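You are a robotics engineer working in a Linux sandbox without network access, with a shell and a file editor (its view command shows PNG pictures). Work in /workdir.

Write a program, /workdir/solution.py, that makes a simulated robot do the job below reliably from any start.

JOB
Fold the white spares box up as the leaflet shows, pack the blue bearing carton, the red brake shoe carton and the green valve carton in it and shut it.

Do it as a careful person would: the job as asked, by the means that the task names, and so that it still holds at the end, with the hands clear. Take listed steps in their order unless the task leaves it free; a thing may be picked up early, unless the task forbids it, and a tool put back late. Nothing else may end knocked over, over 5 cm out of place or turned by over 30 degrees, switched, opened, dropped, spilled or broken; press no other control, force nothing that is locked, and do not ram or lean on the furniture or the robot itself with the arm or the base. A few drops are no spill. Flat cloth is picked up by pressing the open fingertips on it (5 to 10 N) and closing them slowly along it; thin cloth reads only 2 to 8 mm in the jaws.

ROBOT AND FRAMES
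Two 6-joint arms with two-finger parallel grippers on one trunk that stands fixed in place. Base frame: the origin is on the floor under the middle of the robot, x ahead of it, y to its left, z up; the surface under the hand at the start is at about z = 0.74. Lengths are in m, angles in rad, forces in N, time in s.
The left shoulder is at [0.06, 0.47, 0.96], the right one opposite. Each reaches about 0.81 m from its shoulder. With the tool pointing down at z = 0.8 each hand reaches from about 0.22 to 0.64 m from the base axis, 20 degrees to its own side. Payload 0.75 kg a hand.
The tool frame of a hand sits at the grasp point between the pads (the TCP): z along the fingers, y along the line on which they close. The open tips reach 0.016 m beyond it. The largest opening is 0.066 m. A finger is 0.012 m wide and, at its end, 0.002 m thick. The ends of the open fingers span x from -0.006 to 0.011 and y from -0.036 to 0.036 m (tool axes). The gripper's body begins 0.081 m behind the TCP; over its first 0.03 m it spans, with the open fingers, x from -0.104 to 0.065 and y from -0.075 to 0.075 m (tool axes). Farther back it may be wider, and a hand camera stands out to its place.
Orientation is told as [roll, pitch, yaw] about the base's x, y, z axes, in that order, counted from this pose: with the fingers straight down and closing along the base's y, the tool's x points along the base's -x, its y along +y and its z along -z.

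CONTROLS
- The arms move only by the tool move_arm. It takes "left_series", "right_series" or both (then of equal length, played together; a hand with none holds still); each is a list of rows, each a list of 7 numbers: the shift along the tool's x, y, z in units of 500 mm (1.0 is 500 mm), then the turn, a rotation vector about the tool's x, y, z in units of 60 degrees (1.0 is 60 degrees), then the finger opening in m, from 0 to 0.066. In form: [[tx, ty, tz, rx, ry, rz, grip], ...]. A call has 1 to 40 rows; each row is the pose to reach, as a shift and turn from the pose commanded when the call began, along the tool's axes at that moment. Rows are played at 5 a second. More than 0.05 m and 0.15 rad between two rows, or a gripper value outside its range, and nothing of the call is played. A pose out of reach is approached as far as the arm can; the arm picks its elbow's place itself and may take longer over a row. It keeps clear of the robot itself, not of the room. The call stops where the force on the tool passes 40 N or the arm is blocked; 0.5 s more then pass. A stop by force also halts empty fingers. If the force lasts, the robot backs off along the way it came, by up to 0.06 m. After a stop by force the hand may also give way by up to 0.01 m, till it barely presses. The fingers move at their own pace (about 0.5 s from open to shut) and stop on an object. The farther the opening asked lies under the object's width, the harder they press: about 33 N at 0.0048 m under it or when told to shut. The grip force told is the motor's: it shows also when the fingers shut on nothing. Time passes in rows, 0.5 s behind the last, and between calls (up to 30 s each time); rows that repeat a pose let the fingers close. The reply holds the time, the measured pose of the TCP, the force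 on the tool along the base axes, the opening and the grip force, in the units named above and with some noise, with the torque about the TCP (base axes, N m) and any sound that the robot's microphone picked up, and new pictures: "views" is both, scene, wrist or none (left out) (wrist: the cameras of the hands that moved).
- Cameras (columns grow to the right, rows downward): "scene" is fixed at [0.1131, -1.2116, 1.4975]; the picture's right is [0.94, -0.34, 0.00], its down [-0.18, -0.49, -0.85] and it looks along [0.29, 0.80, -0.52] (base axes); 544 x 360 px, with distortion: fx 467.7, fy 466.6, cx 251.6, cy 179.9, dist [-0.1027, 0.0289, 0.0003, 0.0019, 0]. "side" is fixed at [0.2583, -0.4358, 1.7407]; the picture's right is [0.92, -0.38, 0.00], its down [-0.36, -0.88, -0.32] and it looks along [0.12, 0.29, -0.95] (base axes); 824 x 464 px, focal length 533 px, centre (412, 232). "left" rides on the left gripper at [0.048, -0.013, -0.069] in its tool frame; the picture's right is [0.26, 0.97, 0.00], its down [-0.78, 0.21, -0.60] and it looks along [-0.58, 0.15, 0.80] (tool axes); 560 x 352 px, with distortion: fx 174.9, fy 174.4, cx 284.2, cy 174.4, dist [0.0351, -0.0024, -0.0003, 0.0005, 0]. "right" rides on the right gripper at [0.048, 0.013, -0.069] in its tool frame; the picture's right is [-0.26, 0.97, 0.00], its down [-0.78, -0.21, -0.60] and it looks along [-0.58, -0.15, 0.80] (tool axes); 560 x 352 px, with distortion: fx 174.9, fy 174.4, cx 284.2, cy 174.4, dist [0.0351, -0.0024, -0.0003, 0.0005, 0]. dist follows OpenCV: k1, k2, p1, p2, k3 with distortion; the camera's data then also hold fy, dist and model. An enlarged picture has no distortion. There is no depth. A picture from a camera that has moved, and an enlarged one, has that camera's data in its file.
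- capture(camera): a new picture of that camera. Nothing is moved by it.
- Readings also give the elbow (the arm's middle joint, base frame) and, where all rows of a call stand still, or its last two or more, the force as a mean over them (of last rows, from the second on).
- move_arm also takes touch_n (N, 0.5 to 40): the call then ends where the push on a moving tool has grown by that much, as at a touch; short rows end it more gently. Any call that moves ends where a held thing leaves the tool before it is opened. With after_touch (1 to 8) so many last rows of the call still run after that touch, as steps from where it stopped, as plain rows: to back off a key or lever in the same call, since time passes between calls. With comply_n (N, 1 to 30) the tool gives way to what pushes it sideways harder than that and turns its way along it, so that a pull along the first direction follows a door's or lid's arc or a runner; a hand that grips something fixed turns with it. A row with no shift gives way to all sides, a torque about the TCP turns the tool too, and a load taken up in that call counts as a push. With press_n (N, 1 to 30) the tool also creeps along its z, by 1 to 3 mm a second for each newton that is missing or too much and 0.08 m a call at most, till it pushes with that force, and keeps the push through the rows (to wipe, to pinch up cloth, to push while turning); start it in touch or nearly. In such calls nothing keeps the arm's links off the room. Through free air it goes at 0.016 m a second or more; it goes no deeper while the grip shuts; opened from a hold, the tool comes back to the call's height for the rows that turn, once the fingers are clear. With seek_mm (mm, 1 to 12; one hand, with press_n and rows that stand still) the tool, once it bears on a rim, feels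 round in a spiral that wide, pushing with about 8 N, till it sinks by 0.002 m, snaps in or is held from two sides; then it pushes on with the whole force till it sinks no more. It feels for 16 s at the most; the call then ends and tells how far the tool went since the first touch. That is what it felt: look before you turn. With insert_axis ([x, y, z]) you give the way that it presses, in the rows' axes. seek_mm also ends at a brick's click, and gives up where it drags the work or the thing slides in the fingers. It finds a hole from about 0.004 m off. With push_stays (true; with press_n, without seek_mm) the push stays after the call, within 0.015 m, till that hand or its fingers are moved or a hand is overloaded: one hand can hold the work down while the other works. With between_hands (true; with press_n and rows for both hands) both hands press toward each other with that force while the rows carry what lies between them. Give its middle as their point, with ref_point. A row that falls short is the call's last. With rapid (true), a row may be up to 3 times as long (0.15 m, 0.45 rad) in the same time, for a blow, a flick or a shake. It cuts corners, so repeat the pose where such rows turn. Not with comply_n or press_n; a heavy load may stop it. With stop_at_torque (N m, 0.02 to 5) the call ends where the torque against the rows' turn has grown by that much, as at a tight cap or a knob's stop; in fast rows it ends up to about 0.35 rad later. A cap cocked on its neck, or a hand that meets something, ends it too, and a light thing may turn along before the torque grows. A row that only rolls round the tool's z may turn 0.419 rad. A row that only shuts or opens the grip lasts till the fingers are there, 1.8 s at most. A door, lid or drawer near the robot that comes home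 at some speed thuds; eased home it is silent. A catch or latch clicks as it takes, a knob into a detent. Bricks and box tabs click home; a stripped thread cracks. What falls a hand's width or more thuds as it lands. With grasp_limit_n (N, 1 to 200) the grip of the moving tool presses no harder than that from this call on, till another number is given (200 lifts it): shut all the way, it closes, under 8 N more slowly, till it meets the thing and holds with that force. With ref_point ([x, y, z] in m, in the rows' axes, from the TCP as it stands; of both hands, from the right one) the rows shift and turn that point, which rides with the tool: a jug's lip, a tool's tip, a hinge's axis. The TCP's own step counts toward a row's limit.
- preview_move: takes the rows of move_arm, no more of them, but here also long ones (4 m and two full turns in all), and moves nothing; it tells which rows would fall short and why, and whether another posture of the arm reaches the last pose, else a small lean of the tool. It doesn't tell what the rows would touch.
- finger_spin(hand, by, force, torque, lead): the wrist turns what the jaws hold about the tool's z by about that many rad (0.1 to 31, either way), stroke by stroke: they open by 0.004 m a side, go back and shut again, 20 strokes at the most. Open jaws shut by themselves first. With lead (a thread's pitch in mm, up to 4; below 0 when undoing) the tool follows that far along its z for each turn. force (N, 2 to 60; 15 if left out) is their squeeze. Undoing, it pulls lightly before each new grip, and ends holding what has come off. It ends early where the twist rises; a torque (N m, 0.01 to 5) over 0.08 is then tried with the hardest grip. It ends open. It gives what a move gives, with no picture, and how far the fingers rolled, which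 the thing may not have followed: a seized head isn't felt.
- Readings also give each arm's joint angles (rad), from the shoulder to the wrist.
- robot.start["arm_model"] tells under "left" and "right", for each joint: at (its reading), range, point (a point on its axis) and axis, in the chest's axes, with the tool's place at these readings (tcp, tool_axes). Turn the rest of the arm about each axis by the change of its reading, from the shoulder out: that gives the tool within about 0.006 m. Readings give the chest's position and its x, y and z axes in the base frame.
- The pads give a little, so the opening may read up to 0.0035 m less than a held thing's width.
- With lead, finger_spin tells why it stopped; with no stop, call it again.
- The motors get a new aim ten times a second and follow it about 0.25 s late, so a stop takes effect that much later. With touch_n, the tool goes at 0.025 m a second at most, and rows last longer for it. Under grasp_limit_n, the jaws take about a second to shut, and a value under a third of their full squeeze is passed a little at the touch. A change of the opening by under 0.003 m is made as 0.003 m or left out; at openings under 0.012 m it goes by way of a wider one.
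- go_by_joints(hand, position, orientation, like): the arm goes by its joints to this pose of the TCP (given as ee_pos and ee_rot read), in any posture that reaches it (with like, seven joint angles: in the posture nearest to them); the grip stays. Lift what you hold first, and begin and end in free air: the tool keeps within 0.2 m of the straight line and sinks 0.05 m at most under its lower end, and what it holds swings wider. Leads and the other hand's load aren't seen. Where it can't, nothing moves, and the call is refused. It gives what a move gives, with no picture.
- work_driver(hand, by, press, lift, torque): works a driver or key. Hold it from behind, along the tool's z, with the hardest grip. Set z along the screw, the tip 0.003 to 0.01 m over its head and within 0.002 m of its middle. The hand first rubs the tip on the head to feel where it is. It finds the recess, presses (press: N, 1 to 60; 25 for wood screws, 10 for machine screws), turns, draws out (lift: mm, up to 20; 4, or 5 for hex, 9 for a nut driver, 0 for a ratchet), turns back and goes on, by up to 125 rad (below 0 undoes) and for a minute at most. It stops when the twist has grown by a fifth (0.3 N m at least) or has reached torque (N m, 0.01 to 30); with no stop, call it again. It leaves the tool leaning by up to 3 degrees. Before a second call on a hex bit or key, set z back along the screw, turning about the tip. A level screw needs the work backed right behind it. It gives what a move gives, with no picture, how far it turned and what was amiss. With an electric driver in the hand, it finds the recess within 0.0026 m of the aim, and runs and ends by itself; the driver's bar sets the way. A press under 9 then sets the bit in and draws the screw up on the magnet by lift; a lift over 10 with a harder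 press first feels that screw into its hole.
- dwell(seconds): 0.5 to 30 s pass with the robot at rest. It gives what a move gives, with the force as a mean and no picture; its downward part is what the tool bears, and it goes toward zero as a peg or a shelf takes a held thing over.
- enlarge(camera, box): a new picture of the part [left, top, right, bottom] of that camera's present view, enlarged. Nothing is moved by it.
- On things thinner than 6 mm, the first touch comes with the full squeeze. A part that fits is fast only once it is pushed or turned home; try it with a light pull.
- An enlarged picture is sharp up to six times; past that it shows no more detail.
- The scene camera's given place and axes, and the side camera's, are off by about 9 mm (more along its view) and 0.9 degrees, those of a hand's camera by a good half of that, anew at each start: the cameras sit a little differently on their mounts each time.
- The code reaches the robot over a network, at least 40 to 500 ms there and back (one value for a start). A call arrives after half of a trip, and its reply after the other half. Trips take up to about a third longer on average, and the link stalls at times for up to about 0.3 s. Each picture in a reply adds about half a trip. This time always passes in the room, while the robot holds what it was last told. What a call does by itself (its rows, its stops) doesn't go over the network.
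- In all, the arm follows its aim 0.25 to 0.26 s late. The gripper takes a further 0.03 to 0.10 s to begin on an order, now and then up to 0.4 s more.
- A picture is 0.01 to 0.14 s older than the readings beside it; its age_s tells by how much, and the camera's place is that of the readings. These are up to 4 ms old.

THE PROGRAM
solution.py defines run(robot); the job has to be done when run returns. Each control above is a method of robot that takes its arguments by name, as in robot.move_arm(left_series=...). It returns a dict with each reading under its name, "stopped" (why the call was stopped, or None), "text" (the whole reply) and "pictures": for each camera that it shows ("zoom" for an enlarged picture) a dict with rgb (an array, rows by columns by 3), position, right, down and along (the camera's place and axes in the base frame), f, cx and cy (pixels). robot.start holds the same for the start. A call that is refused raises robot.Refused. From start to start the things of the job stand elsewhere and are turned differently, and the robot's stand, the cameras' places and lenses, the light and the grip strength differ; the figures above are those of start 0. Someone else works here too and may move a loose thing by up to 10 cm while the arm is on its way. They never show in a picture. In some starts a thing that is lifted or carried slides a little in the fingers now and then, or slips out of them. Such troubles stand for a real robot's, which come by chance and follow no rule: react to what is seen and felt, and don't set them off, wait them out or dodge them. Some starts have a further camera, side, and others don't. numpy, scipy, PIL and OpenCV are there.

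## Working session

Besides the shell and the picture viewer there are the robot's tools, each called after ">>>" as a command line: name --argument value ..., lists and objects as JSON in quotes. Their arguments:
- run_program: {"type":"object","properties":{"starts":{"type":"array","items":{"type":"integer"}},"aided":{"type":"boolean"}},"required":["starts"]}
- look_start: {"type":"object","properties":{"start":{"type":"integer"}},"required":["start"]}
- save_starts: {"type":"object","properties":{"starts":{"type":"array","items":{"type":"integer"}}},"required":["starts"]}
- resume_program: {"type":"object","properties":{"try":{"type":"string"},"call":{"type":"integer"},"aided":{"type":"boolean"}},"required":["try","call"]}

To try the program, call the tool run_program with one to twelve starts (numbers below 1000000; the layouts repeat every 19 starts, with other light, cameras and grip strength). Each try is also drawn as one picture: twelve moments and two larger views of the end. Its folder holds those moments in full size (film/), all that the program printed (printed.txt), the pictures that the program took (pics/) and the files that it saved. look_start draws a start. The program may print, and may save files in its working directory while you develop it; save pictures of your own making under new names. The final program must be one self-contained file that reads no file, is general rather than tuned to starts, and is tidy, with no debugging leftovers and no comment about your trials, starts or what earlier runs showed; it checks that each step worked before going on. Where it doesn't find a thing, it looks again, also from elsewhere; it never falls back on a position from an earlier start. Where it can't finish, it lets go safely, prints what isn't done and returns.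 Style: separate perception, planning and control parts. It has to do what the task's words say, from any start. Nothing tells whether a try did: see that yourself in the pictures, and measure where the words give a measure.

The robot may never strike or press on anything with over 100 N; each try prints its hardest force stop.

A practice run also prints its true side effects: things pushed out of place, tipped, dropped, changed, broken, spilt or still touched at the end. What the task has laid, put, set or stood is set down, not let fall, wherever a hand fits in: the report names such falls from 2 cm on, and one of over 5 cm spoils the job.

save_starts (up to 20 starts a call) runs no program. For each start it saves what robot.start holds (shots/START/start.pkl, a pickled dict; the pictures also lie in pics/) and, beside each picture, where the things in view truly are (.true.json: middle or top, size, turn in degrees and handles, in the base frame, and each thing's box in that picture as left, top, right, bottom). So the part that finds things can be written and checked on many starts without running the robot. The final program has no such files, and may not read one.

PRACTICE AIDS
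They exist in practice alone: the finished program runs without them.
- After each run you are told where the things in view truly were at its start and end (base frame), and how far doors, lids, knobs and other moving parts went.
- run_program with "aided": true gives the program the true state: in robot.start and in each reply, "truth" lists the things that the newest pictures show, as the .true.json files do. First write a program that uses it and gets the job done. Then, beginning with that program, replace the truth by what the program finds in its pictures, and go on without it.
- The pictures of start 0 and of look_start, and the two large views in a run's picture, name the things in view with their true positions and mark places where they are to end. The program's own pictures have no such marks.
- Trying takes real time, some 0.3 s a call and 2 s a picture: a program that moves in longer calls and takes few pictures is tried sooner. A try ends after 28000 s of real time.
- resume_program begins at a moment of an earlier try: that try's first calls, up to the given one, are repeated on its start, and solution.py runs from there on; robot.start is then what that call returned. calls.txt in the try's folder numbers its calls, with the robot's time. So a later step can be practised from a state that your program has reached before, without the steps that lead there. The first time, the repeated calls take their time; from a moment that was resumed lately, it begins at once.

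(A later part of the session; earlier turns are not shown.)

View /workdir/v/ends082.png

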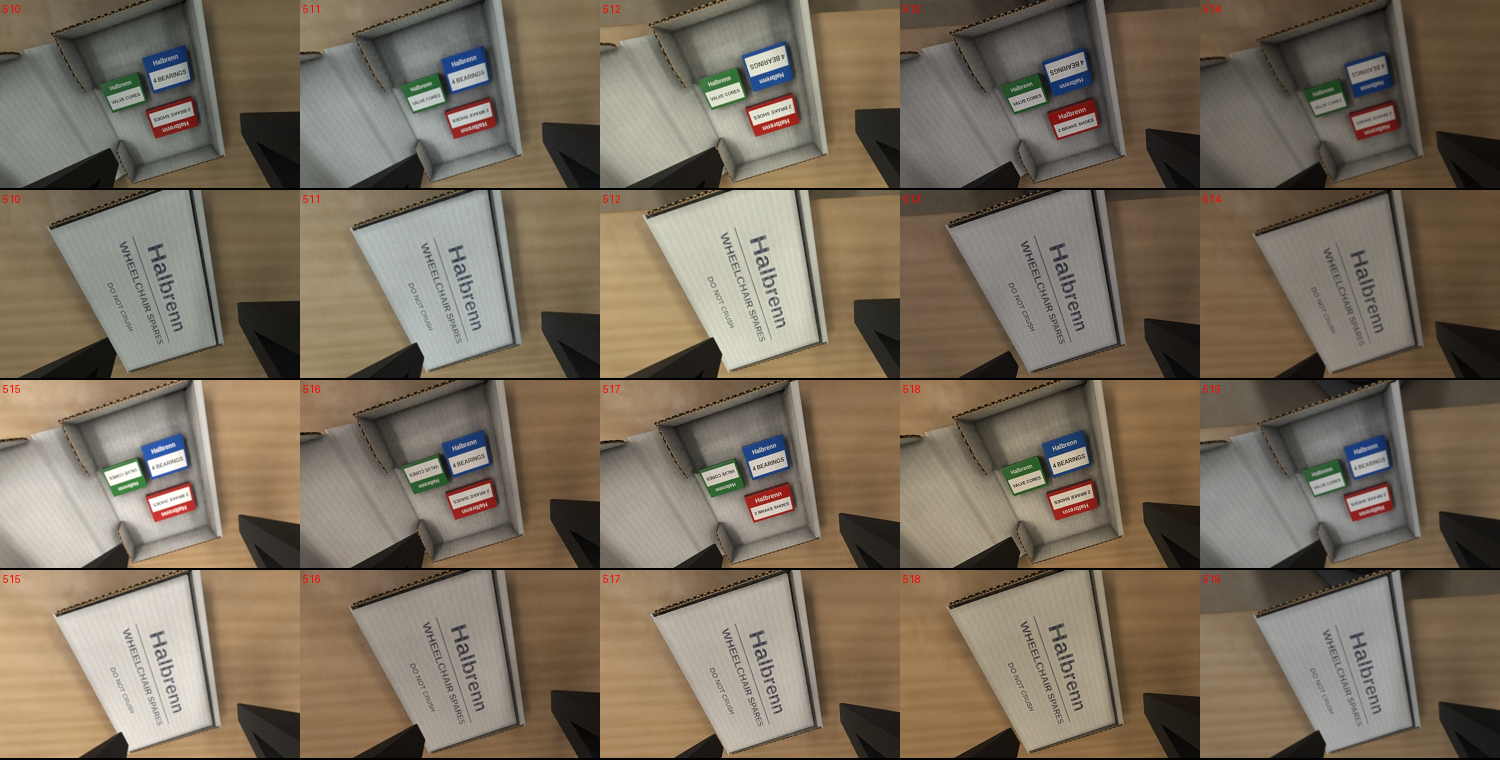

